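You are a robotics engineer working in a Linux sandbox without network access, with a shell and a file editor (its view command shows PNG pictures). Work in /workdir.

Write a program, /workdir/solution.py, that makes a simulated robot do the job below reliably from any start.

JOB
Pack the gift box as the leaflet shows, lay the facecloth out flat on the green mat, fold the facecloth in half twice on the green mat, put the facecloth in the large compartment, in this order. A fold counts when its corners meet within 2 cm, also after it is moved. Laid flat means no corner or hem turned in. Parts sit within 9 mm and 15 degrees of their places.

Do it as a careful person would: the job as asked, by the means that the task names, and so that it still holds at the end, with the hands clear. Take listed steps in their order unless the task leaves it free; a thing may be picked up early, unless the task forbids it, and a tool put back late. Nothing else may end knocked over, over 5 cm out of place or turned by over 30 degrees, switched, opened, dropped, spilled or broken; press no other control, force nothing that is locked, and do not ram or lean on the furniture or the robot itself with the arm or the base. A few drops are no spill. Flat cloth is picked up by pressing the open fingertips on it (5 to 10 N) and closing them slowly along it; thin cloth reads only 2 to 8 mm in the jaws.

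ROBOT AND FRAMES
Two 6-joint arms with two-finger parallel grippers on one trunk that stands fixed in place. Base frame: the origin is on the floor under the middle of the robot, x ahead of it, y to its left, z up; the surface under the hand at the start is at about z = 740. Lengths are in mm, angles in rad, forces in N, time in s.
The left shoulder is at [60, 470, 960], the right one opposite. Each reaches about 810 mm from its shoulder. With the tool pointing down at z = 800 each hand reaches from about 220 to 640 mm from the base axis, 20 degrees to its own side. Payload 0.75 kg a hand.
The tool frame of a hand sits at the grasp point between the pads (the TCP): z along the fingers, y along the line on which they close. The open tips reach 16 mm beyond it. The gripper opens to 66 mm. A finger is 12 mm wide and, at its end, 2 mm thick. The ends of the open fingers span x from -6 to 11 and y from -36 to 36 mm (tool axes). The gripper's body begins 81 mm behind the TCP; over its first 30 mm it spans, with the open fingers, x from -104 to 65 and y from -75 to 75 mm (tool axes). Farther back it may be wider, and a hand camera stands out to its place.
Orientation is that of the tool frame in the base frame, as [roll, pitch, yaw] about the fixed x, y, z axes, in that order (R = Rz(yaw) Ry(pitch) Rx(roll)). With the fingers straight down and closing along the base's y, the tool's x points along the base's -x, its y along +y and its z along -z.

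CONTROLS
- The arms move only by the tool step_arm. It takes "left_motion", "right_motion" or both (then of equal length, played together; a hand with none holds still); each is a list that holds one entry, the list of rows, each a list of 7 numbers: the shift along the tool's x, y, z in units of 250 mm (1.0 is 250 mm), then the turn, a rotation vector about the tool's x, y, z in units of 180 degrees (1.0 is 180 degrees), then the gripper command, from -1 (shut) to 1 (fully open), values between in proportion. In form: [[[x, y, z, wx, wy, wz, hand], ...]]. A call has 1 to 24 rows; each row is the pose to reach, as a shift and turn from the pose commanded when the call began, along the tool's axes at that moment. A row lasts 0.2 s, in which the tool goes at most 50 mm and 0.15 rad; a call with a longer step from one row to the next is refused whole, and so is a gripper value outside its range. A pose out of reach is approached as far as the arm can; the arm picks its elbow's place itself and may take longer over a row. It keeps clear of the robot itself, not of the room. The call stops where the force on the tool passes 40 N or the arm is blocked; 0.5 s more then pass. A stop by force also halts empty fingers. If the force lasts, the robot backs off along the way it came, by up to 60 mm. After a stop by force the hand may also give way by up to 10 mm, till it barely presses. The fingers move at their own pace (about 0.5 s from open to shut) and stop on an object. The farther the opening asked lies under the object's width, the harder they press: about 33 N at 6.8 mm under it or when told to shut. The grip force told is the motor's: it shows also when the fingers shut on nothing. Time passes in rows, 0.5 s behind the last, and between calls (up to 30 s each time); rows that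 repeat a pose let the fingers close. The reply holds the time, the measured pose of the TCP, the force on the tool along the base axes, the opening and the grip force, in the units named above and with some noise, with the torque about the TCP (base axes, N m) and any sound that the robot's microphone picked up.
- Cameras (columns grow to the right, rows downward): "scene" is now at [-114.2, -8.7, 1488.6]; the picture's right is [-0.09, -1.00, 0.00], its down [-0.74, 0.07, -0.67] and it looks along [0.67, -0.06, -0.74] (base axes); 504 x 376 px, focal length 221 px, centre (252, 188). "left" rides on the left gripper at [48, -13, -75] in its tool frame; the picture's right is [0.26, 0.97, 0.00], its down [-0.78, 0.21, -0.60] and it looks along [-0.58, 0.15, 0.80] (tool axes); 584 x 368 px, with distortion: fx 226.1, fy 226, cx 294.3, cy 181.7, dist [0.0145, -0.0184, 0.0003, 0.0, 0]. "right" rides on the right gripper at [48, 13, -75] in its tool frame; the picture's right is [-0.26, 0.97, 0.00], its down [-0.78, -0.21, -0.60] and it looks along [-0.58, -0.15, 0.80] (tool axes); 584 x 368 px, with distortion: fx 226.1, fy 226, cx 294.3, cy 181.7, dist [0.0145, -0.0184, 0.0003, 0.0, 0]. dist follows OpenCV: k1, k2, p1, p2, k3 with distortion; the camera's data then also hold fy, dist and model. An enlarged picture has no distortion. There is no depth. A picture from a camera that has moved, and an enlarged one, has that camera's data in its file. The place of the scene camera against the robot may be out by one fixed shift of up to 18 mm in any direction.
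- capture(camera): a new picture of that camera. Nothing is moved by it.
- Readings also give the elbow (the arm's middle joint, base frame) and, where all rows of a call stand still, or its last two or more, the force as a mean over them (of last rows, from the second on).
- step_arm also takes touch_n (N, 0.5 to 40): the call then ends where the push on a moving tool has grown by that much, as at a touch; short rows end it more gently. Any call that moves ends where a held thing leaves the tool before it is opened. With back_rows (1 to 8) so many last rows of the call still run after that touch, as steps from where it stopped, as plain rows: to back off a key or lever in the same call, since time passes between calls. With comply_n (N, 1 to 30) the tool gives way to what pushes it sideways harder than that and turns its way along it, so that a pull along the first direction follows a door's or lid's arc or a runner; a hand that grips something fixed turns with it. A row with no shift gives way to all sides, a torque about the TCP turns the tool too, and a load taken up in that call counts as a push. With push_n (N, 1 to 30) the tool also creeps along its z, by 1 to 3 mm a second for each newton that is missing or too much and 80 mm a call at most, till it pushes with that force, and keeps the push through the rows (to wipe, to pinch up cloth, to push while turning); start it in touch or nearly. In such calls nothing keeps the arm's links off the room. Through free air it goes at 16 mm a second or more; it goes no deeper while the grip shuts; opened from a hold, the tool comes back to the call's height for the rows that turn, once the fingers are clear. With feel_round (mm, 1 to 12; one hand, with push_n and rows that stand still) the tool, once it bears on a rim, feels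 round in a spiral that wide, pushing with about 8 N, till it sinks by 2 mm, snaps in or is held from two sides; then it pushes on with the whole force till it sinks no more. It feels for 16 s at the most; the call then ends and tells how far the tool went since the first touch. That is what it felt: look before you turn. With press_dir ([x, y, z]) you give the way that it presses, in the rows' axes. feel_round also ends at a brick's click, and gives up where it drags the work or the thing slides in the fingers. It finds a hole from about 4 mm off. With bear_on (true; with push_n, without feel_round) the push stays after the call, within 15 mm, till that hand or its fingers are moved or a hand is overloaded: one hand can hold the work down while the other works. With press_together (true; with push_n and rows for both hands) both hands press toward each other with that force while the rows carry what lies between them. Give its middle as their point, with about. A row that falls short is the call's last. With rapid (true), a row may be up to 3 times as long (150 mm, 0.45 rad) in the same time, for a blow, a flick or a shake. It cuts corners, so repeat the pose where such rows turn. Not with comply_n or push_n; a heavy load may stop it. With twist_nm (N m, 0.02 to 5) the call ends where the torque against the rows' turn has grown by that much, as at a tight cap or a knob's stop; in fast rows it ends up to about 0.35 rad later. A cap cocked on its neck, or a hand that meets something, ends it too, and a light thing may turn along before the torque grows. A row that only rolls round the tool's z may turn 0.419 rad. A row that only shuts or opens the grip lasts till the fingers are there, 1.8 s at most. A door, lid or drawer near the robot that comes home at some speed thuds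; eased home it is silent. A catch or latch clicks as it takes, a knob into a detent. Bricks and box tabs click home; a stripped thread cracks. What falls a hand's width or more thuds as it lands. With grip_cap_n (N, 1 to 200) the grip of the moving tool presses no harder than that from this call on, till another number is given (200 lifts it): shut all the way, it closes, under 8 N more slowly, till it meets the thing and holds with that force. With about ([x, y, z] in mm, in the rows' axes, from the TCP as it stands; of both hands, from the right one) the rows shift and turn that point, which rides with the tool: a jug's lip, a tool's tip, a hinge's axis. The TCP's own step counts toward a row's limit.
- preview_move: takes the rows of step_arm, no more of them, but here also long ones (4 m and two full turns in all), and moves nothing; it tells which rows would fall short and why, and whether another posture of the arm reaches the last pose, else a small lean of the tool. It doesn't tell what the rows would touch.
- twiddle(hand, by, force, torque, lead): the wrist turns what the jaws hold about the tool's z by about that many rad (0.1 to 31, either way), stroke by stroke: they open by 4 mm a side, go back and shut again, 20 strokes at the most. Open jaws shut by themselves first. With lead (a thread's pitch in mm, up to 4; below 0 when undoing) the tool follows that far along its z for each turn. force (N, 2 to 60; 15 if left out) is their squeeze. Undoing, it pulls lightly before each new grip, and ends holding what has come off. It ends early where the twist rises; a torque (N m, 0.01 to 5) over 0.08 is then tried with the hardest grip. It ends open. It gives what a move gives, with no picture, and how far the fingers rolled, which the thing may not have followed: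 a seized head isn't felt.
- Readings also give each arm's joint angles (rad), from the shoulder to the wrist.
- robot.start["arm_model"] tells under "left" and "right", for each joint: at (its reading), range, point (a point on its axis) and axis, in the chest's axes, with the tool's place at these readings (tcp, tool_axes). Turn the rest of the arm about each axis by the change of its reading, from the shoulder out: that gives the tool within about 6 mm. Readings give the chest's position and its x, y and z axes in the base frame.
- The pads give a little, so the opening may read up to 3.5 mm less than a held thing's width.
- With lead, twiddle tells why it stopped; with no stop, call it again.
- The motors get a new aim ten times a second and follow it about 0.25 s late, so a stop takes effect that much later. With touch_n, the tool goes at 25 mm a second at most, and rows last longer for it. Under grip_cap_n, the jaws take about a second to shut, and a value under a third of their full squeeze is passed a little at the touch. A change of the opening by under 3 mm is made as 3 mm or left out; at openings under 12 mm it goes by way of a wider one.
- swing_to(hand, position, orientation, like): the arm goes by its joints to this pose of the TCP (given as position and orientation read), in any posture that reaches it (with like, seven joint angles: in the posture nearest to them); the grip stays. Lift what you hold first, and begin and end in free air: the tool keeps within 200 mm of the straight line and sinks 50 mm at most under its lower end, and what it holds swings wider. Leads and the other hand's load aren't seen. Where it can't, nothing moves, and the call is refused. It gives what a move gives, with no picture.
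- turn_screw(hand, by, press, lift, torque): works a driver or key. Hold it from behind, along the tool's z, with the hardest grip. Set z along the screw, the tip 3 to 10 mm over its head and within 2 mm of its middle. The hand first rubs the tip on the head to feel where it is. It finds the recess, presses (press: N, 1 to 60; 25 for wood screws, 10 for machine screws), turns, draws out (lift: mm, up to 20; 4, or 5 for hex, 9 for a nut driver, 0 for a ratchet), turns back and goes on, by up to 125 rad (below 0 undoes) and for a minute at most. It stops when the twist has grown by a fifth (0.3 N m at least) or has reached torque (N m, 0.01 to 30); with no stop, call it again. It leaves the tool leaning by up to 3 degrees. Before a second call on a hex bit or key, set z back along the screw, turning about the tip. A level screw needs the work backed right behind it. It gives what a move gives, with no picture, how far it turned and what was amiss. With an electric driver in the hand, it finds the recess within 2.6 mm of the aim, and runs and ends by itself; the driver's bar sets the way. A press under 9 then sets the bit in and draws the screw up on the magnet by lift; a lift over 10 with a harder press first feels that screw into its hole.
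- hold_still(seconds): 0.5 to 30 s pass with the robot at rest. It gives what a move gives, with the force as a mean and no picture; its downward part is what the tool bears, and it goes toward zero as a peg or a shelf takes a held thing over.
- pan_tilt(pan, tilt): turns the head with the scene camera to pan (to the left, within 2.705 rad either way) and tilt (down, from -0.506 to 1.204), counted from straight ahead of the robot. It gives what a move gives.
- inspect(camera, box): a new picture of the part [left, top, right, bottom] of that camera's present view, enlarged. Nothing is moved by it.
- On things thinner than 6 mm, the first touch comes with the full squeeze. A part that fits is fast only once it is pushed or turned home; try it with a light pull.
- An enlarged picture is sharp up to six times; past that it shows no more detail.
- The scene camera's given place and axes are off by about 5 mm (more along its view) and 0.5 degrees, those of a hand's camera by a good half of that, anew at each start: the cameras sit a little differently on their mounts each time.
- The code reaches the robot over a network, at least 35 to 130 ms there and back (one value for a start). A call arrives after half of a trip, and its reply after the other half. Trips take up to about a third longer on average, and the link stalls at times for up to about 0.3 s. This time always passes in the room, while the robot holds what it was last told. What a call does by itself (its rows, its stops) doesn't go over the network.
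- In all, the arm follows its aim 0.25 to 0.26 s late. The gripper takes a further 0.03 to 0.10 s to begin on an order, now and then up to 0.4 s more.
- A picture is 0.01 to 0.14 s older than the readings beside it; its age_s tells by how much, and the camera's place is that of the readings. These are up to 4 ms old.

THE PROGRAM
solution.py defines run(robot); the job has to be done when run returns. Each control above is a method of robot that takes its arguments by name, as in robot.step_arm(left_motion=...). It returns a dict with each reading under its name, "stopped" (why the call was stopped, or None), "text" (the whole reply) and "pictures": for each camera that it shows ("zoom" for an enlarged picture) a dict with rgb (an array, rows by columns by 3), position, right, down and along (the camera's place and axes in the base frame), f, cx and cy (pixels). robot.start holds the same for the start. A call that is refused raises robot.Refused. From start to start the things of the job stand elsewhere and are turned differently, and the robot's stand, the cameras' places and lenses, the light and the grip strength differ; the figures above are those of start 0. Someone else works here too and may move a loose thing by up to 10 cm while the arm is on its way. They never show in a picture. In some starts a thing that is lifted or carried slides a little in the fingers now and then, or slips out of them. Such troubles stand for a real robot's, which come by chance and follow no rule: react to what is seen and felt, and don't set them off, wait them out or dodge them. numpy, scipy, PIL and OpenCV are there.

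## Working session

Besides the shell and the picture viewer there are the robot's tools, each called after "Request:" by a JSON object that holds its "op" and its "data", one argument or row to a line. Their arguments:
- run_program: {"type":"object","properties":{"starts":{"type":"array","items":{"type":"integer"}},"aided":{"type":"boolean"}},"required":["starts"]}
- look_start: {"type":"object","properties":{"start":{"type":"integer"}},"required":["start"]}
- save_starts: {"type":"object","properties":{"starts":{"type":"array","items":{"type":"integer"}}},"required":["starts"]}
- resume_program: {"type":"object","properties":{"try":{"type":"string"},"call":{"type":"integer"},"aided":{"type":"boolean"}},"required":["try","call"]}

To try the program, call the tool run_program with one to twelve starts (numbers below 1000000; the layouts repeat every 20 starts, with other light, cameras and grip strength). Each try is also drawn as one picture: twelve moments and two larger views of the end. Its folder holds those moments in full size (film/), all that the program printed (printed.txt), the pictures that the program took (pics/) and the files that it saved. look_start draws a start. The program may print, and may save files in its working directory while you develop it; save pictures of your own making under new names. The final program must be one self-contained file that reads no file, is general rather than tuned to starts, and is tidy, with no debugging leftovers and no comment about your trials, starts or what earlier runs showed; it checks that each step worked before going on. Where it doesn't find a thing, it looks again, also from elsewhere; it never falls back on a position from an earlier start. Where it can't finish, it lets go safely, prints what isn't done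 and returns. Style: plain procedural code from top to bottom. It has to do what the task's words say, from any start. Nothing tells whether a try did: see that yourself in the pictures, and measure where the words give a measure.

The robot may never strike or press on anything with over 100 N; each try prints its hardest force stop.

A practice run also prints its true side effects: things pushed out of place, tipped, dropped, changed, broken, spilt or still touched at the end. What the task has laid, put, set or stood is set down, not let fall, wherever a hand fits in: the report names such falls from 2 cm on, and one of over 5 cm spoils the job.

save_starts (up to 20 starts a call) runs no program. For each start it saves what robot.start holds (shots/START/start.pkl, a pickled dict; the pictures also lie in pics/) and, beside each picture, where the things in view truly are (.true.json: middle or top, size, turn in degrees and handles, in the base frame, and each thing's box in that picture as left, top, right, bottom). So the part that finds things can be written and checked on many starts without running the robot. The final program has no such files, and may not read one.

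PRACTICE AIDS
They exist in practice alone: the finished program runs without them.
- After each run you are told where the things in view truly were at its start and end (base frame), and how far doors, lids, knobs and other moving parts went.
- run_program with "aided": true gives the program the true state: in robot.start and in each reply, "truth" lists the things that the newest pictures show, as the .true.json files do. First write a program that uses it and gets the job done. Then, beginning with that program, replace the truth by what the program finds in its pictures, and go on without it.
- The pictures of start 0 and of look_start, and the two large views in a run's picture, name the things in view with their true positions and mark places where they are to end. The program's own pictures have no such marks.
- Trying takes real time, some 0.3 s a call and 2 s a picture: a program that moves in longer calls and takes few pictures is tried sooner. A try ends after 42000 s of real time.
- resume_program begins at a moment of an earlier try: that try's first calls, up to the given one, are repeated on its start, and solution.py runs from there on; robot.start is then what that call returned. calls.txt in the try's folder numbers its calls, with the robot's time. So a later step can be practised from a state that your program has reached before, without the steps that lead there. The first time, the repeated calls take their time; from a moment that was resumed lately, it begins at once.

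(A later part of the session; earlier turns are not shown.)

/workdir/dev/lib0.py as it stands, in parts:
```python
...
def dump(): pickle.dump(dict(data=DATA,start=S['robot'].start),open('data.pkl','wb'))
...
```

Request:
{"op": "run_program", "data": {
  "starts": [0,9,13,18],
  "aided": true
}}

```text
start 0: the program ran to its end; ended at 64 s after 60 calls; force stops 0; side effects: none; picture: runs/004_start0/film.png
truly, at the start (base frame, mm): gift box middle [451.0, -225.0, 760.0], turned -90.0 degrees; squid can middle [551.0, -403.0, 790.0], turned -120.0 degrees; meat loaf can middle [382.0, -421.0, 790.0], turned -83.0 degrees; bean can middle [462.0, -380.0, 790.0], turned 61.0 degrees; soap pack middle [494.0, -493.0, 790.0], turned -87.0 degrees; candle pack middle [337.0, -525.0, 801.0], turned -93.0 degrees; coffee pack middle [580.0, -493.0, 791.0], turned -88.0 degrees; biscuit pack middle [429.0, -528.0, 796.0], turned 3.0 degrees; facecloth middle [440.0, 68.0, 768.0], its own corners [[410.0, 137.0, 756.0], [469.0, 82.0, 746.0], [485.0, 137.0, 767.0], [342.0, -16.0, 747.0]], 21% lying open; green mat top [446.0, 97.0, 744.0], turned -89.0 degrees; large compartment top [384.0, -225.0, 743.0], turned -90.0 degrees; green mat middle [446.0, 97.0, 742.0], turned -89.0 degrees; gift goods board middle [451.0, -445.0, 743.0], turned -90.0 degrees
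truly, at the end (base frame, mm): gift box middle [451.0, -225.0, 760.0], turned -90.0 degrees; squid can middle [551.0, -403.0, 790.0], turned -120.0 degrees; meat loaf can middle [382.0, -421.0, 790.0], turned -83.0 degrees; bean can middle [462.0, -380.0, 790.0], turned 61.0 degrees; soap pack middle [494.0, -493.0, 790.0], turned -87.0 degrees; candle pack middle [337.0, -525.0, 801.0], turned -93.0 degrees; coffee pack middle [580.0, -493.0, 791.0], turned -88.0 degrees; biscuit pack middle [429.0, -528.0, 796.0], turned 3.0 degrees; facecloth middle [440.0, 68.0, 768.0], its own corners [[410.0, 137.0, 756.0], [469.0, 82.0, 746.0], [485.0, 137.0, 767.0], [342.0, -16.0, 747.0]], 21% lying open; large compartment top [384.0, -225.0, 743.0], turned -90.0 degrees; gift goods board middle [451.0, -445.0, 743.0], turned -90.0 degrees; green mat middle [446.0, 97.0, 742.0], turned -89.0 degrees; brown duster middle [606.0, -647.0, 752.0], its own corners [[570.0, -587.0, 743.0], [561.0, -604.0, 745.0], [542.0, -606.0, 743.0], [558.0, -592.0, 760.0]], 30% lying open; gift leaflet middle [778.0, -134.0, 873.0], turned -95.0 degrees
STOPPED stopped in row 17 (right hand): the arm was blocked (hand on the other arm); the commanded pose is now the measured one
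real 59.87549042701721

start 9: the program ran to its end; ended at 62 s after 60 calls; force stops 0; side effects: none; picture: runs/004_start9/film.png
truly, at the start (base frame, mm): gift box middle [401.0, -175.0, 760.0], turned -90.0 degrees; squid can middle [501.0, -353.0, 790.0], turned -120.0 degrees; meat loaf can middle [272.0, -325.0, 790.0], turned -175.0 degrees; bean can middle [386.0, -380.0, 790.0], turned -20.0 degrees; soap pack middle [437.0, -535.0, 784.0], turned 8.0 degrees; candle pack middle [353.0, -514.0, 795.0], turned -172.0 degrees; coffee pack middle [530.0, -443.0, 791.0], turned -88.0 degrees; biscuit pack middle [262.0, -558.0, 759.0], turned -95.0 degrees; facecloth middle [463.0, 122.0, 767.0], its own corners [[446.0, 191.0, 763.0], [494.0, 133.0, 746.0], [527.0, 173.0, 762.0], [343.0, 57.0, 753.0]], 22% lying open; green mat top [390.0, 136.0, 744.0], turned -91.0 degrees; large compartment top [334.0, -175.0, 743.0], turned -90.0 degrees; gift goods board middle [401.0, -395.0, 743.0], turned -90.0 degrees; green mat middle [390.0, 136.0, 742.0], turned -91.0 degrees; gift leaflet middle [729.0, -71.0, 873.0], turned -100.0 degrees
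truly, at the end (base frame, mm): gift box middle [401.0, -175.0, 760.0], turned -90.0 degrees; squid can middle [501.0, -353.0, 790.0], turned -120.0 degrees; meat loaf can middle [272.0, -325.0, 790.0], turned -175.0 degrees; bean can middle [386.0, -380.0, 790.0], turned -20.0 degrees; soap pack middle [437.0, -535.0, 784.0], turned 8.0 degrees; candle pack middle [353.0, -514.0, 795.0], turned -172.0 degrees; coffee pack middle [530.0, -443.0, 791.0], turned -88.0 degrees; biscuit pack middle [262.0, -558.0, 759.0], turned -95.0 degrees; facecloth middle [463.0, 122.0, 767.0], its own corners [[446.0, 191.0, 763.0], [494.0, 133.0, 746.0], [528.0, 173.0, 763.0], [343.0, 57.0, 753.0]], 22% lying open; green mat top [390.0, 136.0, 744.0], turned -91.0 degrees; large compartment top [334.0, -175.0, 743.0], turned -90.0 degrees; gift goods board middle [401.0, -395.0, 743.0], turned -90.0 degrees; green mat middle [390.0, 136.0, 742.0], turned -91.0 degrees
real 61.06421661376953

start 13: the program ran to its end; ended at 66 s after 60 calls; force stops 0; side effects: none; picture: runs/004_start13/film.png
truly, at the start (base frame, mm): gift box middle [501.0, -175.0, 760.0], turned -90.0 degrees; squid can middle [601.0, -353.0, 790.0], turned -120.0 degrees; meat loaf can middle [401.0, -353.0, 790.0], turned -80.0 degrees; bean can middle [476.0, -379.0, 790.0], turned 0.0 degrees; soap pack middle [544.0, -443.0, 790.0], turned -87.0 degrees; candle pack middle [548.0, -583.0, 795.0], turned 170.0 degrees; coffee pack middle [630.0, -443.0, 791.0], turned -88.0 degrees; biscuit pack middle [370.0, -464.0, 796.0], turned -42.0 degrees; facecloth middle [462.0, 120.0, 767.0], its own corners [[453.0, 189.0, 764.0], [496.0, 127.0, 746.0], [525.0, 169.0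, 766.0], [347.0, 57.0, 747.0]], 23% lying open; green mat top [491.0, 144.0, 744.0], turned -91.0 degrees; large compartment top [434.0, -175.0, 743.0], turned -90.0 degrees; green mat middle [491.0, 144.0, 742.0], turned -91.0 degrees; gift goods board middle [501.0, -395.0, 743.0], turned -90.0 degrees
truly, at the end (base frame, mm): gift box middle [501.0, -175.0, 760.0], turned -90.0 degrees; squid can middle [601.0, -353.0, 790.0], turned -120.0 degrees; meat loaf can middle [401.0, -353.0, 790.0], turned -80.0 degrees; bean can middle [476.0, -379.0, 790.0], turned 0.0 degrees; soap pack middle [544.0, -443.0, 790.0], turned -87.0 degrees; candle pack middle [548.0, -583.0, 795.0], turned 170.0 degrees; coffee pack middle [630.0, -443.0, 791.0], turned -88.0 degrees; biscuit pack middle [370.0, -464.0, 796.0], turned -42.0 degrees; facecloth middle [462.0, 120.0, 767.0], its own corners [[453.0, 189.0, 764.0], [496.0, 127.0, 746.0], [525.0, 169.0, 766.0], [347.0, 57.0, 747.0]], 23% lying open; green mat top [491.0, 144.0, 744.0], turned -91.0 degrees; large compartment top [434.0, -175.0, 743.0], turned -90.0 degrees; gift goods board middle [501.0, -395.0, 743.0], turned -90.0 degrees; green mat middle [491.0, 144.0, 742.0], turned -91.0 degrees; gift leaflet middle [815.0, -71.0, 873.0], turned -84.0 degrees; brown duster middle [656.0, -597.0, 752.0], its own corners [[620.0, -537.0, 743.0], [611.0, -554.0, 745.0], [592.0, -556.0, 743.0], [608.0, -542.0, 760.0]], 30% lying open
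real 59.88105249404907

start 18: the program ran to its end; ended at 63 s after 60 calls; force stops 0; side effects: none; picture: runs/004_start18/film.png
truly, at the start (base frame, mm): gift box middle [445.0, -123.0, 760.0], turned -89.0 degrees; squid can middle [551.0, -303.0, 790.0], turned -120.0 degrees; meat loaf can middle [373.0, -469.0, 784.0], turned -175.0 degrees; bean can middle [466.0, -482.0, 784.0], turned -127.0 degrees; soap pack middle [349.0, -306.0, 790.0], turned 148.0 degrees; candle pack middle [469.0, -288.0, 801.0], turned -165.0 degrees; coffee pack middle [580.0, -393.0, 791.0], turned -88.0 degrees; biscuit pack middle [370.0, -383.0, 796.0], turned -104.0 degrees; facecloth middle [448.0, 152.0, 767.0], its own corners [[435.0, 224.0, 773.0], [479.0, 172.0, 746.0], [498.0, 213.0, 771.0], [345.0, 48.0, 749.0]], 24% lying open; green mat top [446.0, 197.0, 744.0], turned -87.0 degrees; large compartment top [377.0, -125.0, 743.0], turned -89.0 degrees; gift goods board middle [451.0, -345.0, 743.0], turned -90.0 degrees; green mat middle [446.0, 197.0, 742.0], turned -87.0 degrees
truly, at the end (base frame, mm): gift box middle [445.0, -123.0, 760.0], turned -89.0 degrees; squid can middle [551.0, -303.0, 790.0], turned -120.0 degrees; meat loaf can middle [373.0, -469.0, 784.0], turned -175.0 degrees; bean can middle [466.0, -482.0, 784.0], turned -127.0 degrees; soap pack middle [349.0, -306.0, 790.0], turned 148.0 degrees; candle pack middle [469.0, -288.0, 801.0], turned -165.0 degrees; coffee pack middle [580.0, -393.0, 791.0], turned -88.0 degrees; biscuit pack middle [370.0, -383.0, 796.0], turned -104.0 degrees; facecloth middle [448.0, 152.0, 767.0], its own corners [[435.0, 224.0, 773.0], [479.0, 172.0, 746.0], [498.0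, 213.0, 771.0], [345.0, 48.0, 749.0]], 24% lying open; green mat top [446.0, 197.0, 744.0], turned -87.0 degrees; large compartment top [377.0, -125.0, 743.0], turned -89.0 degrees; gift goods board middle [451.0, -345.0, 743.0], turned -90.0 degrees; brown duster middle [606.0, -547.0, 752.0], its own corners [[570.0, -487.0, 743.0], [561.0, -504.0, 745.0], [542.0, -506.0, 743.0], [558.0, -492.0, 760.0]], 30% lying open; green mat middle [446.0, 197.0, 742.0], turned -87.0 degrees; gift leaflet middle [777.0, -3.0, 873.0], turned -95.0 degrees
real 59.3991756439209
```

```bash
cd /workdir; ls runs; ls runs/*_start9
```

```text
002_start0
003_start0
004_start0
004_start13
004_start18
004_start9
calls.txt
data.pkl
film
film.png
pics
printed.txt
solution.py
```

```bash
cd /workdir; python3 - <<'E'
import pickle,numpy as np
from PIL import Image
np.set_printoptions(precision=1,suppress=True)
D=pickle.load(open('runs/004_start0/data.pkl','rb'))['data']
for i,d in enumerate(D):
    if d['tag'] in 'LR':
        r=d['r']; print(i,d['tag'],np.array(r['left_position']),np.array(r['left_position'])-d['cmd']['left'][0],np.array(r['right_position']),np.array(r['right_position'])-d['cmd']['right'][0], r['stopped'])
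W=Image.new('RGB',(5*390,5*246))
for k,d in enumerate([d for d in D if d['tag'] in 'LR']):
    W.paste(Image.fromarray(d['pic']['rgb']).resize((390,246)),((k%5)*390,(k//5)*246))
W.save('v/a.png')
E
```

```text
4 L [345.8  99.5 952.3] [-0.2  2.5  2.3] [ 327.2 -597.8 1087.6] [-2.8  2.2 -2.4] None
5 L [349.6  93.4 867.8] [ 3.6 -3.6  7.8] [ 327.3 -597.9 1087.8] [-2.7  2.1 -2.2] None
6 L [296.9 193.  817.9] [ 0.9 -4.  -2.1] [ 327.4 -598.  1087.9] [-2.6  2.  -2.1] None
7 L [294.7  18.4 822.6] [-1.3  1.4  2.6] [ 327.5 -598.2 1088.1] [-2.5  1.8 -1.9] None
8 L [384.7 215.8 857.7] [-1.3 -1.2 -2.3] [ 327.9 -598.3 1088.4] [-2.1  1.7 -1.6] None
9 L [502.3 194.4 880.4] [-3.7 -2.6  0.4] [ 327.9 -598.4 1088.5] [-2.1  1.6 -1.5] None
10 L [416.3  94.3 867.2] [70.3 87.3  7.2] [ 328.  -598.6 1088.6] [-2.   1.4 -1.4] None
11 L [417.1  94.5 867.5] [ 11.1  -2.5 -32.5] [ 328.1 -598.6 1088.6] [-1.9  1.4 -1.4] None
12 L [344.9 103.5 889. ] [-121.1    6.5  -61. ] [ 328.1 -598.7 1088.7] [-1.9  1.3 -1.3] None
13 L [566.2  63.4 822.6] [290.2 -33.6  22.6] [ 328.2 -598.7 1088.7] [-1.8  1.3 -1.3] None
14 L [564.3  87.9 890.3] [308.3  -9.1  10.3] [ 328.2 -598.8 1088.8] [-1.8  1.2 -1.2] None
15 L [487.4  82.2 847.6] [141.4 -14.8 -12.4] [ 328.2 -598.8 1088.8] [-1.8  1.2 -1.2] None
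16 R [ 437.7  -43.  1020. ] [ 107.7 -423.   -60. ] [ 369.1 -230.   950. ] [-1.9 -5.   0. ] None
17 R [ 438.   -43.6 1018.5] [ 108.  -423.6  -61.5] [ 373.6 -225.7  864.8] [ 2.6 -0.7  4.8] None
18 R [ 438.   -43.6 1018.3] [ 108.  -423.6  -61.7] [ 445.7 -223.4  879.8] [-5.3  1.6 -0.2] None
19 R [ 438.   -43.6 1018.1] [ 108.  -423.6  -61.9] [ 489.  -223.9  871.4] [-2.   1.1 -8.6] None
20 R [ 438.   -43.5 1017.7] [ 108.  -423.5  -62.3] [ 447.9 -284.6  921.3] [-3.1  0.4 -8.7] None
21 R [ 438.   -43.5 1017.3] [ 108.  -423.5  -62.7] [ 403.  -255.7  925.5] [ 2.  -0.7 -4.5] None
22 R [ 455.7  -22.5 1014.1] [ 125.7 -402.5  -65.9] [ 390.6 -107.5  894.8] [0. 0. 0.] stopped in row 17 (right hand): the arm was blocked (hand on the other arm); the commanded pose is now the measured one
23 R [ 455.5  -24.  1014.7] [ 125.5 -404.   -65.3] [329.4 -43.9 831.8] [ 3.4 -0.9 11.8] None
24 R [ 455.4  -24.2 1014.6] [ 125.4 -404.2  -65.4] [298.3  -6.3 836.5] [ 2.3 -3.3  6.5] None
25 R [ 455.1  -24.4 1014.4] [ 125.1 -404.4  -65.6] [342.7 -53.1 856.4] [-3.3 -0.1  6.4] None
26 R [ 455.   -24.4 1014.4] [ 125.  -404.4  -65.6] [ 368.  -223.2  859. ] [-3.   1.8 -1. ] None
27 R [ 455.3  -25.  1013.7] [ 125.3 -405.   -66.3] [ 348.9 -474.9  998.6] [-2.1  0.1 -1.4] None
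28 R [ 455.   -25.2 1013.3] [ 125.  -405.2  -66.7] [ 349.2 -471.8  953.5] [-1.8  3.2  3.5] None
```

View /workdir/v/a.png

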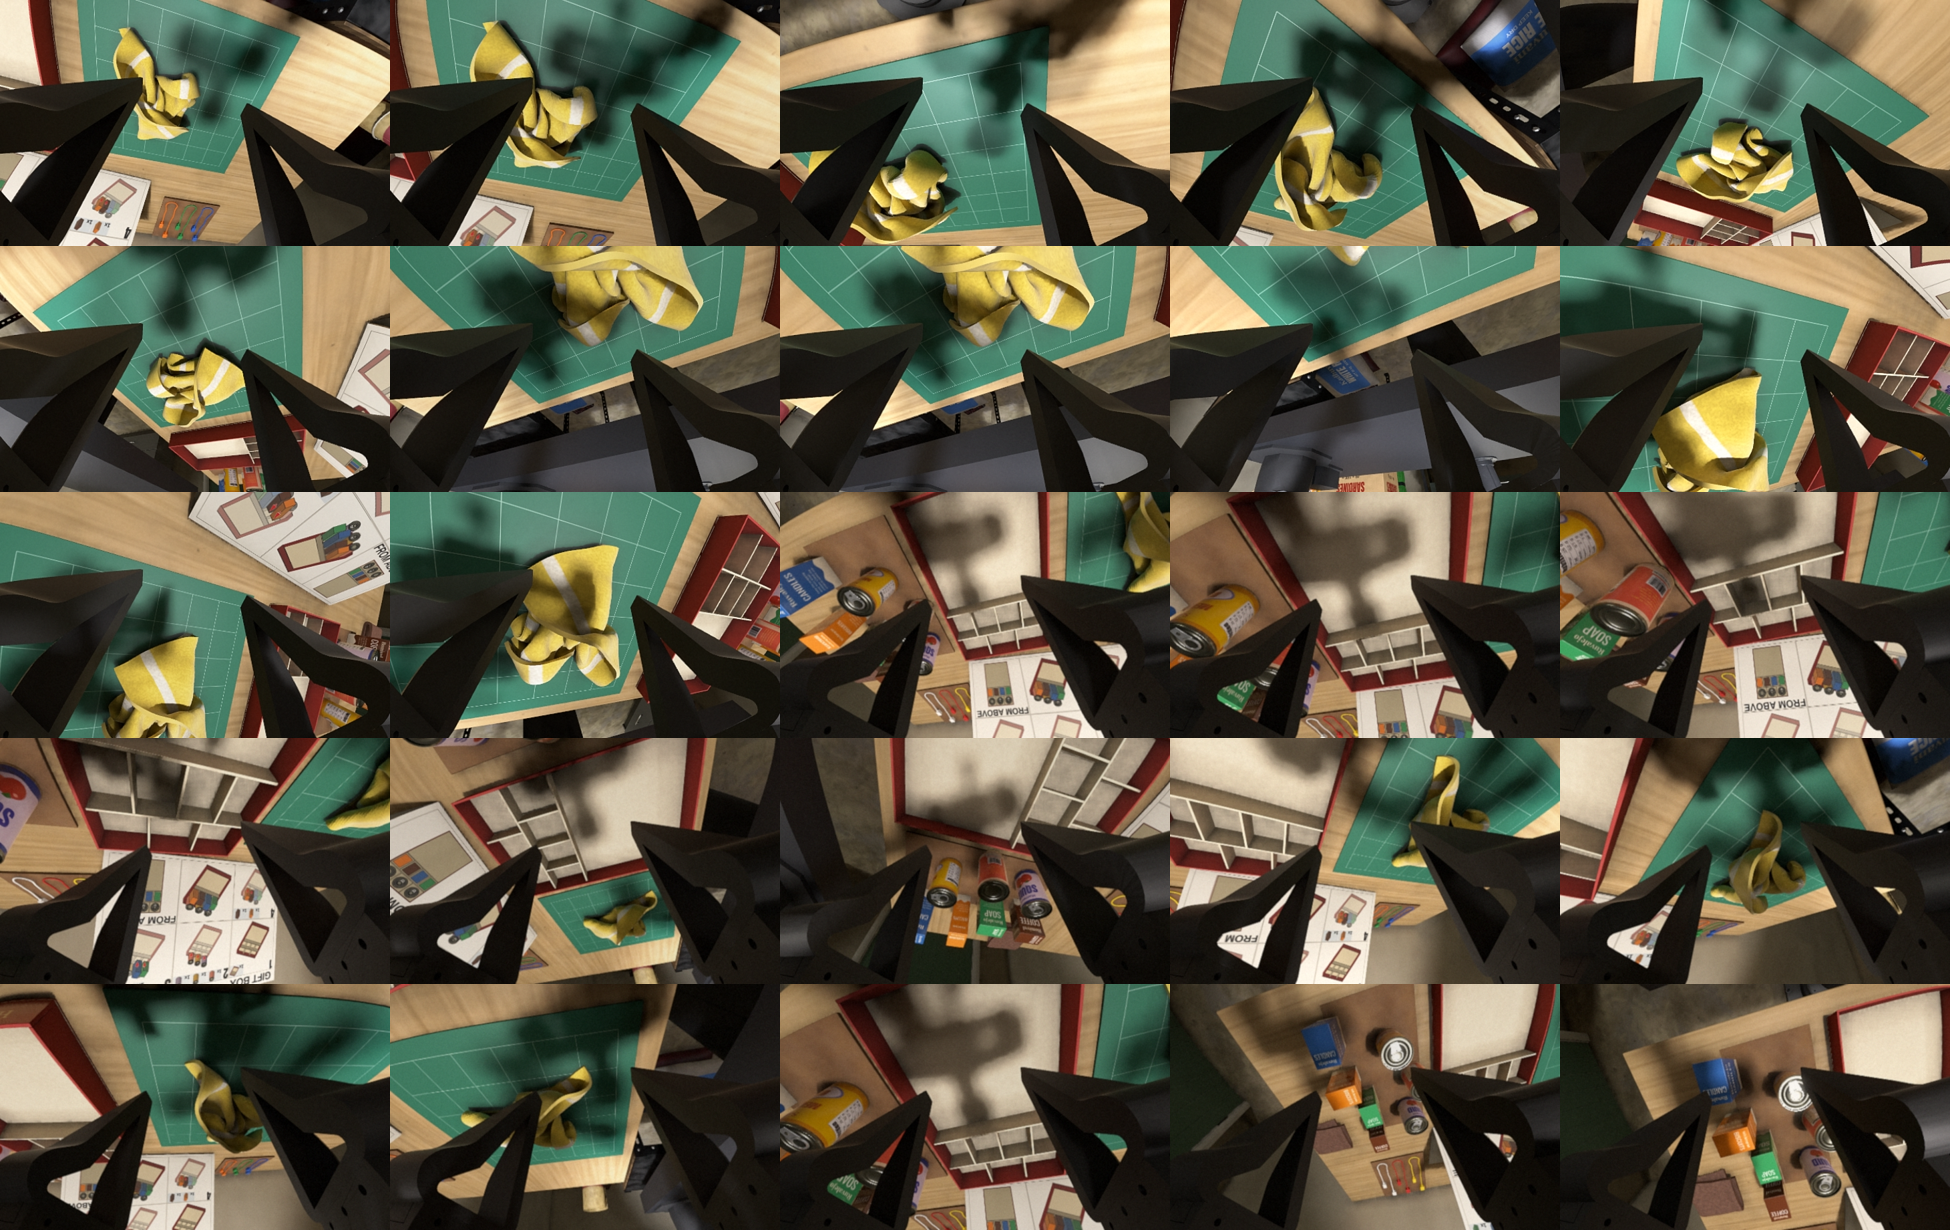

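```bash
cd /workdir; cat > dev/pnp0.py <<'E'
import pickle,numpy as np,cv2,sys
from scipy.spatial.transform import Rotation as Rot
from scipy import ndimage as ni
from scipy.optimize import least_squares
np.set_printoptions(precision=1,suppress=True,linewidth=200)
def camR(c): 
    U,_,Vt=np.linalg.svd(np.stack([c['right'],c['down'],c['along']],1)); return U@Vt
def proj(c,R,p,P):
    d=(P-p)@R; z=np.maximum(d[...,2],1); x=d[...,0]/z; y=d[...,1]/z
    if 'dist' in c:
        k1,k2,p1,p2,k3=c['dist']; r2=np.minimum(x*x+y*y,3.0); s=1+k1*r2+k2*r2*r2+k3*r2**3
        x,y=x*s+2*p1*x*y+p2*(r2+2*x*x),y*s+p1*(r2+2*y*y)+2*p2*x*y
    return np.stack([c['cx']+c['f']*x,c['cy']+c.get('fy',c['f'])*y],-1)
def samp(im,uv): return ni.map_coordinates(im,[uv[...,1],uv[...,0]],order=1,mode='constant')
def grid_pts(m,yaw):
    t=np.arange(-145,150,10.); P=[];T=[]
    for g in np.arange(-150,151,50.):
        for a in t: P+= [[g,a,0],[a,g,0]]; T+=[[0,1,0],[1,0,0]]
    Rz=Rot.from_euler('z',yaw,degrees=True).as_matrix()
    return np.array(P)@Rz.T+m,np.array(T)@Rz.T
def maps(rgb):
    f=rgb.astype(np.float32)+6
    o=cv2.morphologyEx(cv2.GaussianBlur(f,(0,0),0.6),cv2.MORPH_OPEN,np.ones((7,7)))
    green=(o[...,1]>1.18*o[...,0])&(o[...,1]>0.9*o[...,2])
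    rid=(cv2.GaussianBlur(f,(0,0),0.6)-o).sum(2)/o.sum(2)
    return green,rid*ni.binary_erosion(green,iterations=3)
def fit(c,m,yaw,tcp,coarse=True):
    P,T=grid_pts(m,yaw); green,rid=maps(c['rgb'])
    R=camR(c); p=c['position']
    if coarse:
        sc=cv2.GaussianBlur(np.clip(rid-0.05,0,0.12),(0,0),2.5); sc=(sc-cv2.GaussianBlur(sc,(0,0),12))*green
        a=np.radians(np.arange(-7,7.1,0.7)); W=np.stack(np.meshgrid(a,a,a),-1).reshape(-1,3)
        Rs=Rot.from_rotvec(W).as_matrix(); best=[]
        piv=tcp
        for Q in Rs: best.append(samp(sc,proj(c,Q@R,piv+Q@(p-piv),P[::1])).sum())
        Q=Rs[np.argmax(best)]; R,p=Q@R,piv+Q@(p-piv)
    for rng in (8,6,4,3,2,2):
        uv=proj(c,R,p,P); t=proj(c,R,p,P+T)-uv; n=np.stack([-t[:,1],t[:,0]],1); n/=np.linalg.norm(n,axis=1)[:,None]+1e-9
        s=np.arange(-rng,rng+.01,0.25); t=np.stack([n[:,1],-n[:,0]],1)
        pr=sum(samp(rid,uv[:,None]+n[:,None]*s[None,:,None]+k*t[:,None]) for k in(-2,-1,0,1,2))/5
        k=pr.argmax(1); ok=(pr.max(1)>0.07)&(k>0)&(k<len(s)-1)
        tgt=uv+n*s[k][:,None]
        def res(x): return ((proj(c,Rot.from_rotvec(x[:3]/200).as_matrix()@R,p+x[3:],P[ok])-tgt[ok])*n[ok]).sum(1)
        o=least_squares(res,np.zeros(6),loss='cauchy',f_scale=max(0.4,rng/5)); R=Rot.from_rotvec(o.x[:3]/200).as_matrix()@R; p=p+o.x[3:]
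    return R,p,ok.sum(),np.median(abs(o.fun))
if __name__=='__main__':
  out=[]
  for st in (0,9,13,18):
    D=pickle.load(open(f'runs/004_start{st}/data.pkl','rb'))
    mt=[t for t in D['start']['truth'] if t['name']=='green mat' and 'top' in t][0]; m=np.array(mt['top'])
    print('start',st)
    for i,d in enumerate(D['data']):
        if not(d['tag']=='L' or d['tag']=='R' and 22<=i<=25): continue
        h={'L':'left','R':'right'}[d['tag']]; c=d['pic']; r=d['r']
        tcp=np.array(r[h+'_position'])
        R,p,n,e=fit(c,m,mt['yaw'],tcp); Q=R@camR(c).T
        t2=p+Q@(tcp-c['position'])
        q=np.array(r[h+'_joint angles'])
        print(d['tag'],i,n,f'{e:.2f}','rot',np.degrees(Rot.from_matrix(Q).as_rotvec()),'dTCP',t2-tcp,'q',np.round(np.degrees(q[[0,1,3,4,5,6]])))
        out.append(dict(st=st,h=h,q=q,tcp=tcp,Q=Q,t2=t2,n=n,e=e,ori=r[h+'_orientation'],model=D['start']['arm_model'][h]))
  pickle.dump(out,open('v/pnp.pkl','wb'))
E
time python3 dev/pnp0.py
```

```text
start 0
L 4 264 0.01 rot [-0.3  4.6  2.3] dTCP [ 1.6  9.6 -2.2] q [52. 24. 78.  0. 79. 52.]
L 5 233 0.01 rot [-0.2  4.4  3.1] dTCP [ 3.1 10.4 -2.1] q [52. 29. 85.  0. 65. 52.]
L 6 185 0.01 rot [0.1 3.8 4.3] dTCP [ 3.6  9.  -2.8] q [ 49.  18. 116.   0.  46.  19.]
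L 7 169 0.00 rot [0.6 4.4 3.2] dTCP [ 4.  11.9 -2.1] q [63. 40. 76.  0. 64. 82.]
L 8 192 0.02 rot [-1.1  3.9  3.7] dTCP [ 2.8  5.1 -2.4] q [ 38.  21. 102.   0.  57. -42.]
L 9 191 0.00 rot [-2.2  4.   2.5] dTCP [ 1.7  3.2 -1.9] q [ 32.  38.  67.   1.  75. -98.]
L 10 161 0.01 rot [-1.   4.4  2.6] dTCP [-0.3  6.3 -1.9] q [  47.   39.   69.    0.   73. -175.]
L 11 164 0.02 rot [-1.   4.5  2.7] dTCP [-0.2  6.5 -1.6] q [  47.   39.   69.   -0.   73. -175.]
L 12 118 0.01 rot [-0.5  4.5  2.8] dTCP [-0.3  6.7 -1.1] q [  52.   30.   80.    0.   75. -171.]
L 13 139 0.06 rot [-1.9  4.3  2.3] dTCP [ 5.2  6.2 -4. ] q [  38.   54.   51.    2.   50. -146.]
L 14 147 0.02 rot [-1.6  3.8  3.8] dTCP [10.7 12.4 -8.2] q [  41.   38.   75.  -25.   30. -121.]
L 15 177 0.01 rot [-1.3  4.1  3.2] dTCP [ 6.3  7.5 -5.1] q [  42.   37.   80.   -1.   39. -139.]
R 22 207 0.02 rot [-0.1  1.6 -0.8] dTCP [-4.8 -5.7 -0.6] q [48. 21. 96. -1. 46.  9.]
R 23 66 0.04 rot [-7.6  0.7 -1.3] dTCP [-3.4 -1.   8.8] q [58. 28. 99.  1. 32. -3.]
R 24 170 0.21 rot [-1.   1.3 -1.3] dTCP [-2.  -6.3 -3.2] q [ 69.  34.  87. -21.  47.  62.]
R 25 204 0.02 rot [-0.1  1.7 -0.6] dTCP [ -1. -10.   1.] q [ 53.  32.  84.   8.  57. -51.]
start 9
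L 4 246 0.01 rot [-0.7  1.   4.1] dTCP [1.5 1.3 0.2] q [55. 11. 97.  0. 72. 55.]
L 5 213 0.02 rot [-0.6  0.9  4.4] dTCP [2.6 0.9 0.2] q [ 55.  18. 104.   0.  57.  55.]
L 6 173 0.22 rot [-0.6  0.7  4.8] dTCP [ 2.5 -1.1 -0.5] q [ 53.   8. 131.   0.  40.  23.]
L 7 195 0.05 rot [-0.1  1.   4.5] dTCP [2.7 1.1 0.3] q [66. 30. 94. -0. 55. 86.]
L 8 197 0.01 rot [-1.2  1.   4.6] dTCP [ 1.9 -2.3 -0.7] q [ 39.  10. 118.   1.  51. -41.]
L 9 194 0.17 rot [-1.4  1.4  4.3] dTCP [ 0.4 -2.3 -0.3] q [ 31.  25.  90.   1.  65. -99.]
L 10 197 0.00 rot [-0.5  1.6  4.3] dTCP [-0.8 -0.7 -0.4] q [  49.   26.   91.   -0.   63. -175.]
L 11 200 0.02 rot [-0.5  1.6  4.3] dTCP [-0.8 -0.6 -0.3] q [  49.   26.   91.   -1.   63. -175.]
L 12 120 0.01 rot [-0.1  1.6  4.3] dTCP [-1.  -1.4 -0.1] q [  55.   18.  100.   -0.   68. -170.]
L 13 143 0.06 rot [-1.7  2.3  3.9] dTCP [ 2.3 -0.1 -0.6] q [  39.   40.   79.    3.   36. -149.]
L 14 117 0.03 rot [-2.7  2.2  4. ] dTCP [ 4.2  2.8 -2. ] q [  42.   27.   96.  -34.   21. -111.]
L 15 178 0.23 rot [-1.6  2.2  4.1] dTCP [ 2.8 -0.3 -0.7] q [  44.   26.  100.   -1.   29. -140.]
R 22 221 0.23 rot [ 2.  -0.4  0.8] dTCP [-1.1  5.6  2.2] q [60. 16. 99. -8. 53. 51.]
R 23 161 0.03 rot [ 2.  -0.3  0.7] dTCP [-0.8  5.1  2.4] q [ 62.  23. 104. -10.  40.  55.]
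R 24 62 0.03 rot [1.8 0.1 1.1] dTCP [0.1 5.5 0.3] q [ 66.  37.  77. -13.  67.  96.]
R 25 155 0.02 rot [ 2.1 -0.8  0.1] dTCP [-0.5  4.   2.5] q [ 53.  22. 102.  11.  50.  -7.]
start 13
L 4 244 0.01 rot [ 1.3 -1.4  1. ] dTCP [ 1.1 -2.9  2.7] q [45. 23. 80.  0. 78. 44.]
L 5 213 0.01 rot [ 1.1 -1.3  0.7] dTCP [ 1.1 -3.2  3. ] q [45. 28. 87.  0. 64. 44.]
L 6 175 0.01 rot [ 0.9 -0.9  0.4] dTCP [-0.3 -3.7  3.2] q [ 39.  18. 116.   0.  46.   9.]
L 7 166 0.02 rot [ 1.  -1.5  0.6] dTCP [ 2.2 -3.3  2.2] q [55. 36. 82.  0. 61. 75.]
L 8 189 0.00 rot [ 1.2 -0.6  0.5] dTCP [-1.3 -2.2  3.3] q [ 29.  23.  99.   1.  58. -51.]
L 9 174 0.01 rot [ 1.5 -0.5  1. ] dTCP [-1.7 -0.5  3.1] q [  25.   43.   59.    1.   78. -105.]
L 10 139 0.04 rot [ 1.7 -0.9  0.9] dTCP [ 0.5 -0.5  2.6] q [  38.   40.   67.    1.   73. -175.]
L 11 141 0.01 rot [ 1.7 -0.9  0.9] dTCP [ 0.6 -0.5  2.5] q [  38.   40.   67.    0.   74. -175.]
L 12 97 0.07 rot [ 1.7 -0.9  0.8] dTCP [ 1.6 -1.2  2.9] q [  43.   30.   79.    0.   76. -171.]
L 13 136 0.03 rot [ 1.1 -0.4  0.8] dTCP [-2.8 -0.1  2.3] q [  30.   55.   50.    2.   51. -146.]
L 14 156 0.01 rot [ 0.6 -0.6  0.4] dTCP [-4.3 -2.8  2.9] q [  32.   39.   74.  -24.   30. -122.]
L 15 170 0.03 rot [ 1.  -0.5  0.5] dTCP [-2.7 -1.2  2.2] q [  34.   37.   80.   -1.   39. -139.]
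R 22 220 0.00 rot [ 2.1 -0.9  0.7] dTCP [0.8 5.1 4.3] q [56. 33. 75.  1. 52. -4.]
R 23 118 0.01 rot [ 2.  -0.9  0.7] dTCP [0.5 6.  4.1] q [56. 39. 79.  1. 41. -4.]
R 24 153 0.23 rot [ 2.1 -0.9  1.1] dTCP [-0.6  5.3  3.5] q [ 66.  46.  66. -18.  56.  54.]
R 25 202 0.24 rot [ 1.7 -0.6  0.5] dTCP [0.2 5.6 2.5] q [ 52.  46.  59.   8.  68. -50.]
start 18
L 4 226 0.23 rot [ 3.5 -2.6 -4.1] dTCP [3.8 2.2 1.1] q [43.  9. 99.  0. 72. 43.]
L 5 190 0.01 rot [ 3.1 -2.3 -5. ] dTCP [2.9 1.9 1. ] q [ 43.  17. 106.   0.  56.  43.]
L 6 170 0.01 rot [ 2.5 -1.5 -5.8] dTCP [2.8 2.2 1.2] q [ 37.   8. 132.   1.  41.   7.]
L 7 171 0.02 rot [ 2.6 -2.7 -5.3] dTCP [2.5 1.6 0.1] q [ 56.  25. 102.   0.  52.  76.]
L 8 203 0.00 rot [ 3.  -1.1 -5.2] dTCP [2.5 2.2 1.4] q [ 25.  13. 115.   1.  53. -55.]
L 9 184 0.01 rot [ 3.5 -0.9 -4.3] dTCP [1.7 1.4 1.4] q [  21.   29.   83.    1.   68. -109.]
L 10 164 0.00 rot [ 3.6 -1.5 -4.7] dTCP [2.8 1.6 0.9] q [  36.   27.   90.    0.   64. -175.]
L 11 166 0.01 rot [ 3.5 -1.5 -4.7] dTCP [2.8 1.6 0.9] q [  36.   27.   90.    0.   64. -175.]
L 12 136 0.01 rot [ 3.3 -1.7 -4.7] dTCP [4.3 2.4 0.8] q [  42.   18.   99.    0.   68. -170.]
L 13 114 0.17 rot [ 4.  -1.3 -4.7] dTCP [-1.7 -4.  -0.3] q [  26.   40.   78.    3.   37. -148.]
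L 14 126 0.12 rot [ 4.2 -1.6 -4.5] dTCP [-1.7 -8.7  2.7] q [  29.   27.   95.  -32.   22. -113.]
L 15 180 0.01 rot [ 3.8 -1.5 -5.1] dTCP [-1.3 -3.8  0.3] q [  31.   26.  100.   -1.   30. -140.]
R 22 195 0.01 rot [ 1.8  1.6 -0.3] dTCP [-1.2  3.7  5.5] q [63. 38. 67. -2. 56.  5.]
R 23 115 0.02 rot [ 1.7  1.5 -0.6] dTCP [-0.4  4.2  5.3] q [63. 44. 70. -2. 46.  5.]
R 24 121 0.24 rot [ 1.1  2.  -0.2] dTCP [-1.2  2.   2.9] q [ 72.  55.  49. -17.  66.  57.]
R 25 215 0.01 rot [ 2.2  1.9 -0.1] dTCP [-4.   6.   5.9] q [ 59.  51.  50.   6.  72. -42.]
real	0m43.318s
user	0m41.876s
sys	0m0.376s
```

```bash
cd /workdir; cat > dev/kin0.py <<'E'
import pickle,numpy as np
from scipy.spatial.transform import Rotation as Rot
from scipy.optimize import least_squares
np.set_printoptions(precision=1,suppress=True,linewidth=200)
J=[0,1,3,4,5,6]
def fk(m,q):
    R=np.eye(3);t=np.zeros(3); ax=[];pt=[]
    for j,a in zip(J,q):
        w=np.array(m['axis'][j]);w/=np.linalg.norm(w);p=np.array(m['point'][j])
        ax.append(R@w);pt.append(R@p+t+[0,0,960])
        Q=Rot.from_rotvec(w*(a-m['at'][j])).as_matrix()
        t=R@(p-Q@p)+t;R=R@Q
    return R@np.array(m['tcp'])+t+[0,0,960],R@np.array(m['tool_axes']).T,np.array(ax),np.array(pt)
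O=pickle.load(open('v/pnp.pkl','rb'))
for st in (0,9,13,18):
    L=[o for o in O if o['st']==st and o['h']=='left']
    rows={};y=[]
    for o in L:
        p,R,ax,pt=fk(o['model'],o['q'][J])
        o['fkerr']=p-o['tcp']
        Jm=np.vstack([np.cross(ax,o['tcp']-pt).T,150*ax.T])*np.pi/180
        tq=np.array([0,*[(np.cross(pt[k:].mean(0)*.6+p*.4-pt[k],[0,0,-1])@ax[k])/200 for k in range(1,6)]])
        b=dict(off=Jm,tool=np.vstack([R,np.zeros((3,3))]),toolrot=np.vstack([np.zeros((3,3)),R*150*np.pi/180])[:,:2],base=np.vstack([np.eye(3),np.zeros((3,3))]),grav=(Jm*tq)[:,[1,2,4]],
           baserot=np.vstack([np.cross(np.eye(3),o['tcp']-pt[1]).T,150*np.eye(3)])[:,:2]*np.pi/180, gain=Jm*(o['q'][J]-np.mean([x['q'][J] for x in L],0)))
        for k,v in b.items(): rows.setdefault(k,[]).append(v)
        y.append(np.r_[o['t2']-o['tcp'],150*Rot.from_matrix(o['Q']).as_rotvec()])
    print('start',st,'fk err max',abs(np.array([o['fkerr'] for o in L])).max(0))
    y=np.concatenate(y)
    for ks in (['off'],['off','tool','toolrot'],['off','tool','toolrot','base'],['off','tool','toolrot','base','baserot'],['off','tool','toolrot','base','grav'],['off','tool','toolrot','base','gain']):
        A=np.hstack([np.vstack(rows[k]) for k in ks]); x=np.linalg.solve(A.T@A+0.02*np.eye(A.shape[1]),A.T@y); r=(y-A@x).reshape(-1,6)
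        print('  ',ks[-1],'rms',np.round(r[:,:3].std(0),2).tolist(),np.round(r[:,3:].std(0)/150*57.3,2).tolist(),x)
E
python3 dev/kin0.py
```

```text
start 0 fk err max [0.6 0.5 0.8]
   off rms [1.45, 4.0, 0.84] [0.33, 0.06, 0.1] [-2.   0.8 -1.1  3.7  2.4 -0.4]
   toolrot rms [0.96, 1.5, 0.44] [0.24, 0.17, 0.1] [-2.2  0.5 -1.2  3.9  3.  -0.6 -0.9  3.8  4.  -0.3 -0.1]
   base rms [0.22, 0.23, 0.17] [0.08, 0.07, 0.04] [-1.1 -0.3  0.2  4.   2.5  0.4 -0.8  2.   3.3 -0.2  0.  10.6  2.8 -0.8]
   baserot rms [0.18, 0.21, 0.17] [0.07, 0.05, 0.05] [-1.1  0.2  0.1  3.9  2.6  0.4 -0.7  2.   3.3 -0.2  0.1 10.2  2.8 -0.8 -0.5 -0.3]
   grav rms [0.23, 0.18, 0.17] [0.05, 0.06, 0.04] [-1.1 -0.2  0.1  4.   2.6  0.3 -0.8  2.   2.5 -0.1  0.  10.3  2.8 -1.3 -0.   0.  -0.7]
   gain rms [0.16, 0.16, 0.17] [0.04, 0.06, 0.05] [-1.2  0.1 -0.3  4.   2.6  0.3 -0.6  2.   2.8 -0.1  0.   8.9  3.7  0.1 -0.3 -0.1  0.1 -0.5  0.3  0. ]
start 9 fk err max [0.6 0.5 0.8]
   off rms [1.25, 1.41, 0.41] [0.22, 0.33, 0.07] [-0.6  0.4 -0.6  1.5  0.6  3.1]
   toolrot rms [0.46, 0.35, 0.33] [0.07, 0.07, 0.04] [-0.7  0.2 -0.6  1.6  0.7  2.9 -1.3  1.4  1.6 -0.  -0.4]
   base rms [0.25, 0.3, 0.32] [0.08, 0.06, 0.04] [-0.8 -0.1 -0.2  1.6  0.6  2.8 -1.3  1.4  1.2 -0.  -0.4  0.8 -1.9 -0.8]
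   baserot rms [0.23, 0.19, 0.21] [0.08, 0.07, 0.05] [-0.9  0.1 -0.2  1.4  0.7  2.8 -1.2  1.6  1.3 -0.  -0.4  0.2 -2.3 -0.9 -0.3  0. ]
   grav rms [0.25, 0.21, 0.26] [0.08, 0.06, 0.05] [-0.8 -0.6 -0.2  1.6  0.7  2.8 -1.1  1.4  0.8 -0.  -0.4  1.2 -2.6 -2.2  0.1  0.1 -0.6]
   gain rms [0.21, 0.22, 0.3] [0.05, 0.05, 0.06] [-0.8 -0.2 -0.2  1.7  0.7  2.7 -1.1  1.5  1.  -0.  -0.4  0.6 -2.3 -1.5 -0.1  0.1 -0.  -0.4  0.1 -0. ]
start 13 fk err max [0.6 0.7 0.7]
   off rms [1.66, 1.89, 0.51] [0.21, 0.17, 0.06] [ 0.7  0.  -0.6 -1.7  0.7  2.1]
   toolrot rms [0.59, 0.7, 0.41] [0.14, 0.15, 0.06] [ 0.8  0.3 -0.4 -1.8  0.2  2.2 -0.3 -1.9 -3.7  0.1 -0.1]
   base rms [0.2, 0.18, 0.32] [0.06, 0.09, 0.06] [ 0.   0.1 -0.1 -1.8  0.   1.5 -0.4 -0.9 -3.8  0.1 -0.2 -3.3 -6.1 -0.6]
   baserot rms [0.17, 0.14, 0.19] [0.04, 0.09, 0.03] [ 0.1  0.4 -0.1 -1.6  0.   1.4 -0.4 -1.  -4.   0.1 -0.2 -3.1 -5.5 -0.2  0.  -0.3]
   grav rms [0.2, 0.18, 0.29] [0.05, 0.06, 0.06] [-0.   0.3 -0.2 -1.8  0.   1.5 -0.4 -0.8 -4.4  0.1 -0.2 -3.6 -6.  -0.5 -0.1  0.1 -0.5]
   gain rms [0.16, 0.16, 0.28] [0.05, 0.06, 0.07] [-0.   0.4 -0.3 -1.8  0.   1.5 -0.2 -0.8 -4.3  0.1 -0.2 -4.1 -5.6  0.1 -0.2 -0.1  0.   0.1  0.2  0. ]
start 18 fk err max [0.6 0.7 0.8]
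   off rms [0.57, 0.72, 0.35] [0.21, 0.21, 0.11] [ 1.3  0.3 -0.7 -4.3  0.9 -1.4]
   toolrot rms [0.36, 0.59, 0.41] [0.09, 0.07, 0.06] [ 1.3  0.5 -0.7 -4.3  0.7 -1.4  0.2  0.2 -1.8 -0.1 -0.3]
   base rms [0.28, 0.43, 0.37] [0.09, 0.07, 0.05] [ 1.3  0.2 -0.1 -4.3  0.5 -1.4  0.3  0.1 -1.8 -0.1 -0.2  2.  -1.4  0. ]
   baserot rms [0.15, 0.17, 0.16] [0.07, 0.06, 0.04] [ 1.4  0.5 -0.1 -3.9  0.4 -1.5  0.2 -0.2 -2.  -0.1 -0.2  2.5 -0.3  0.5  0.2 -0.4]
   grav rms [0.29, 0.41, 0.33] [0.07, 0.06, 0.05] [ 1.3  0.5 -0.2 -4.2  0.5 -1.4  0.2  0.1 -2.6 -0.1 -0.3  1.5 -1.1 -0.2 -0.1 -0.1 -0.5]
   gain rms [0.24, 0.45, 0.35] [0.07, 0.05, 0.05] [ 1.3  0.4 -0.3 -4.2  0.5 -1.4  0.3  0.1 -2.3 -0.1 -0.3  1.4 -1.1  0.1 -0.  -0.1  0.1  0.   0.2  0. ]
```

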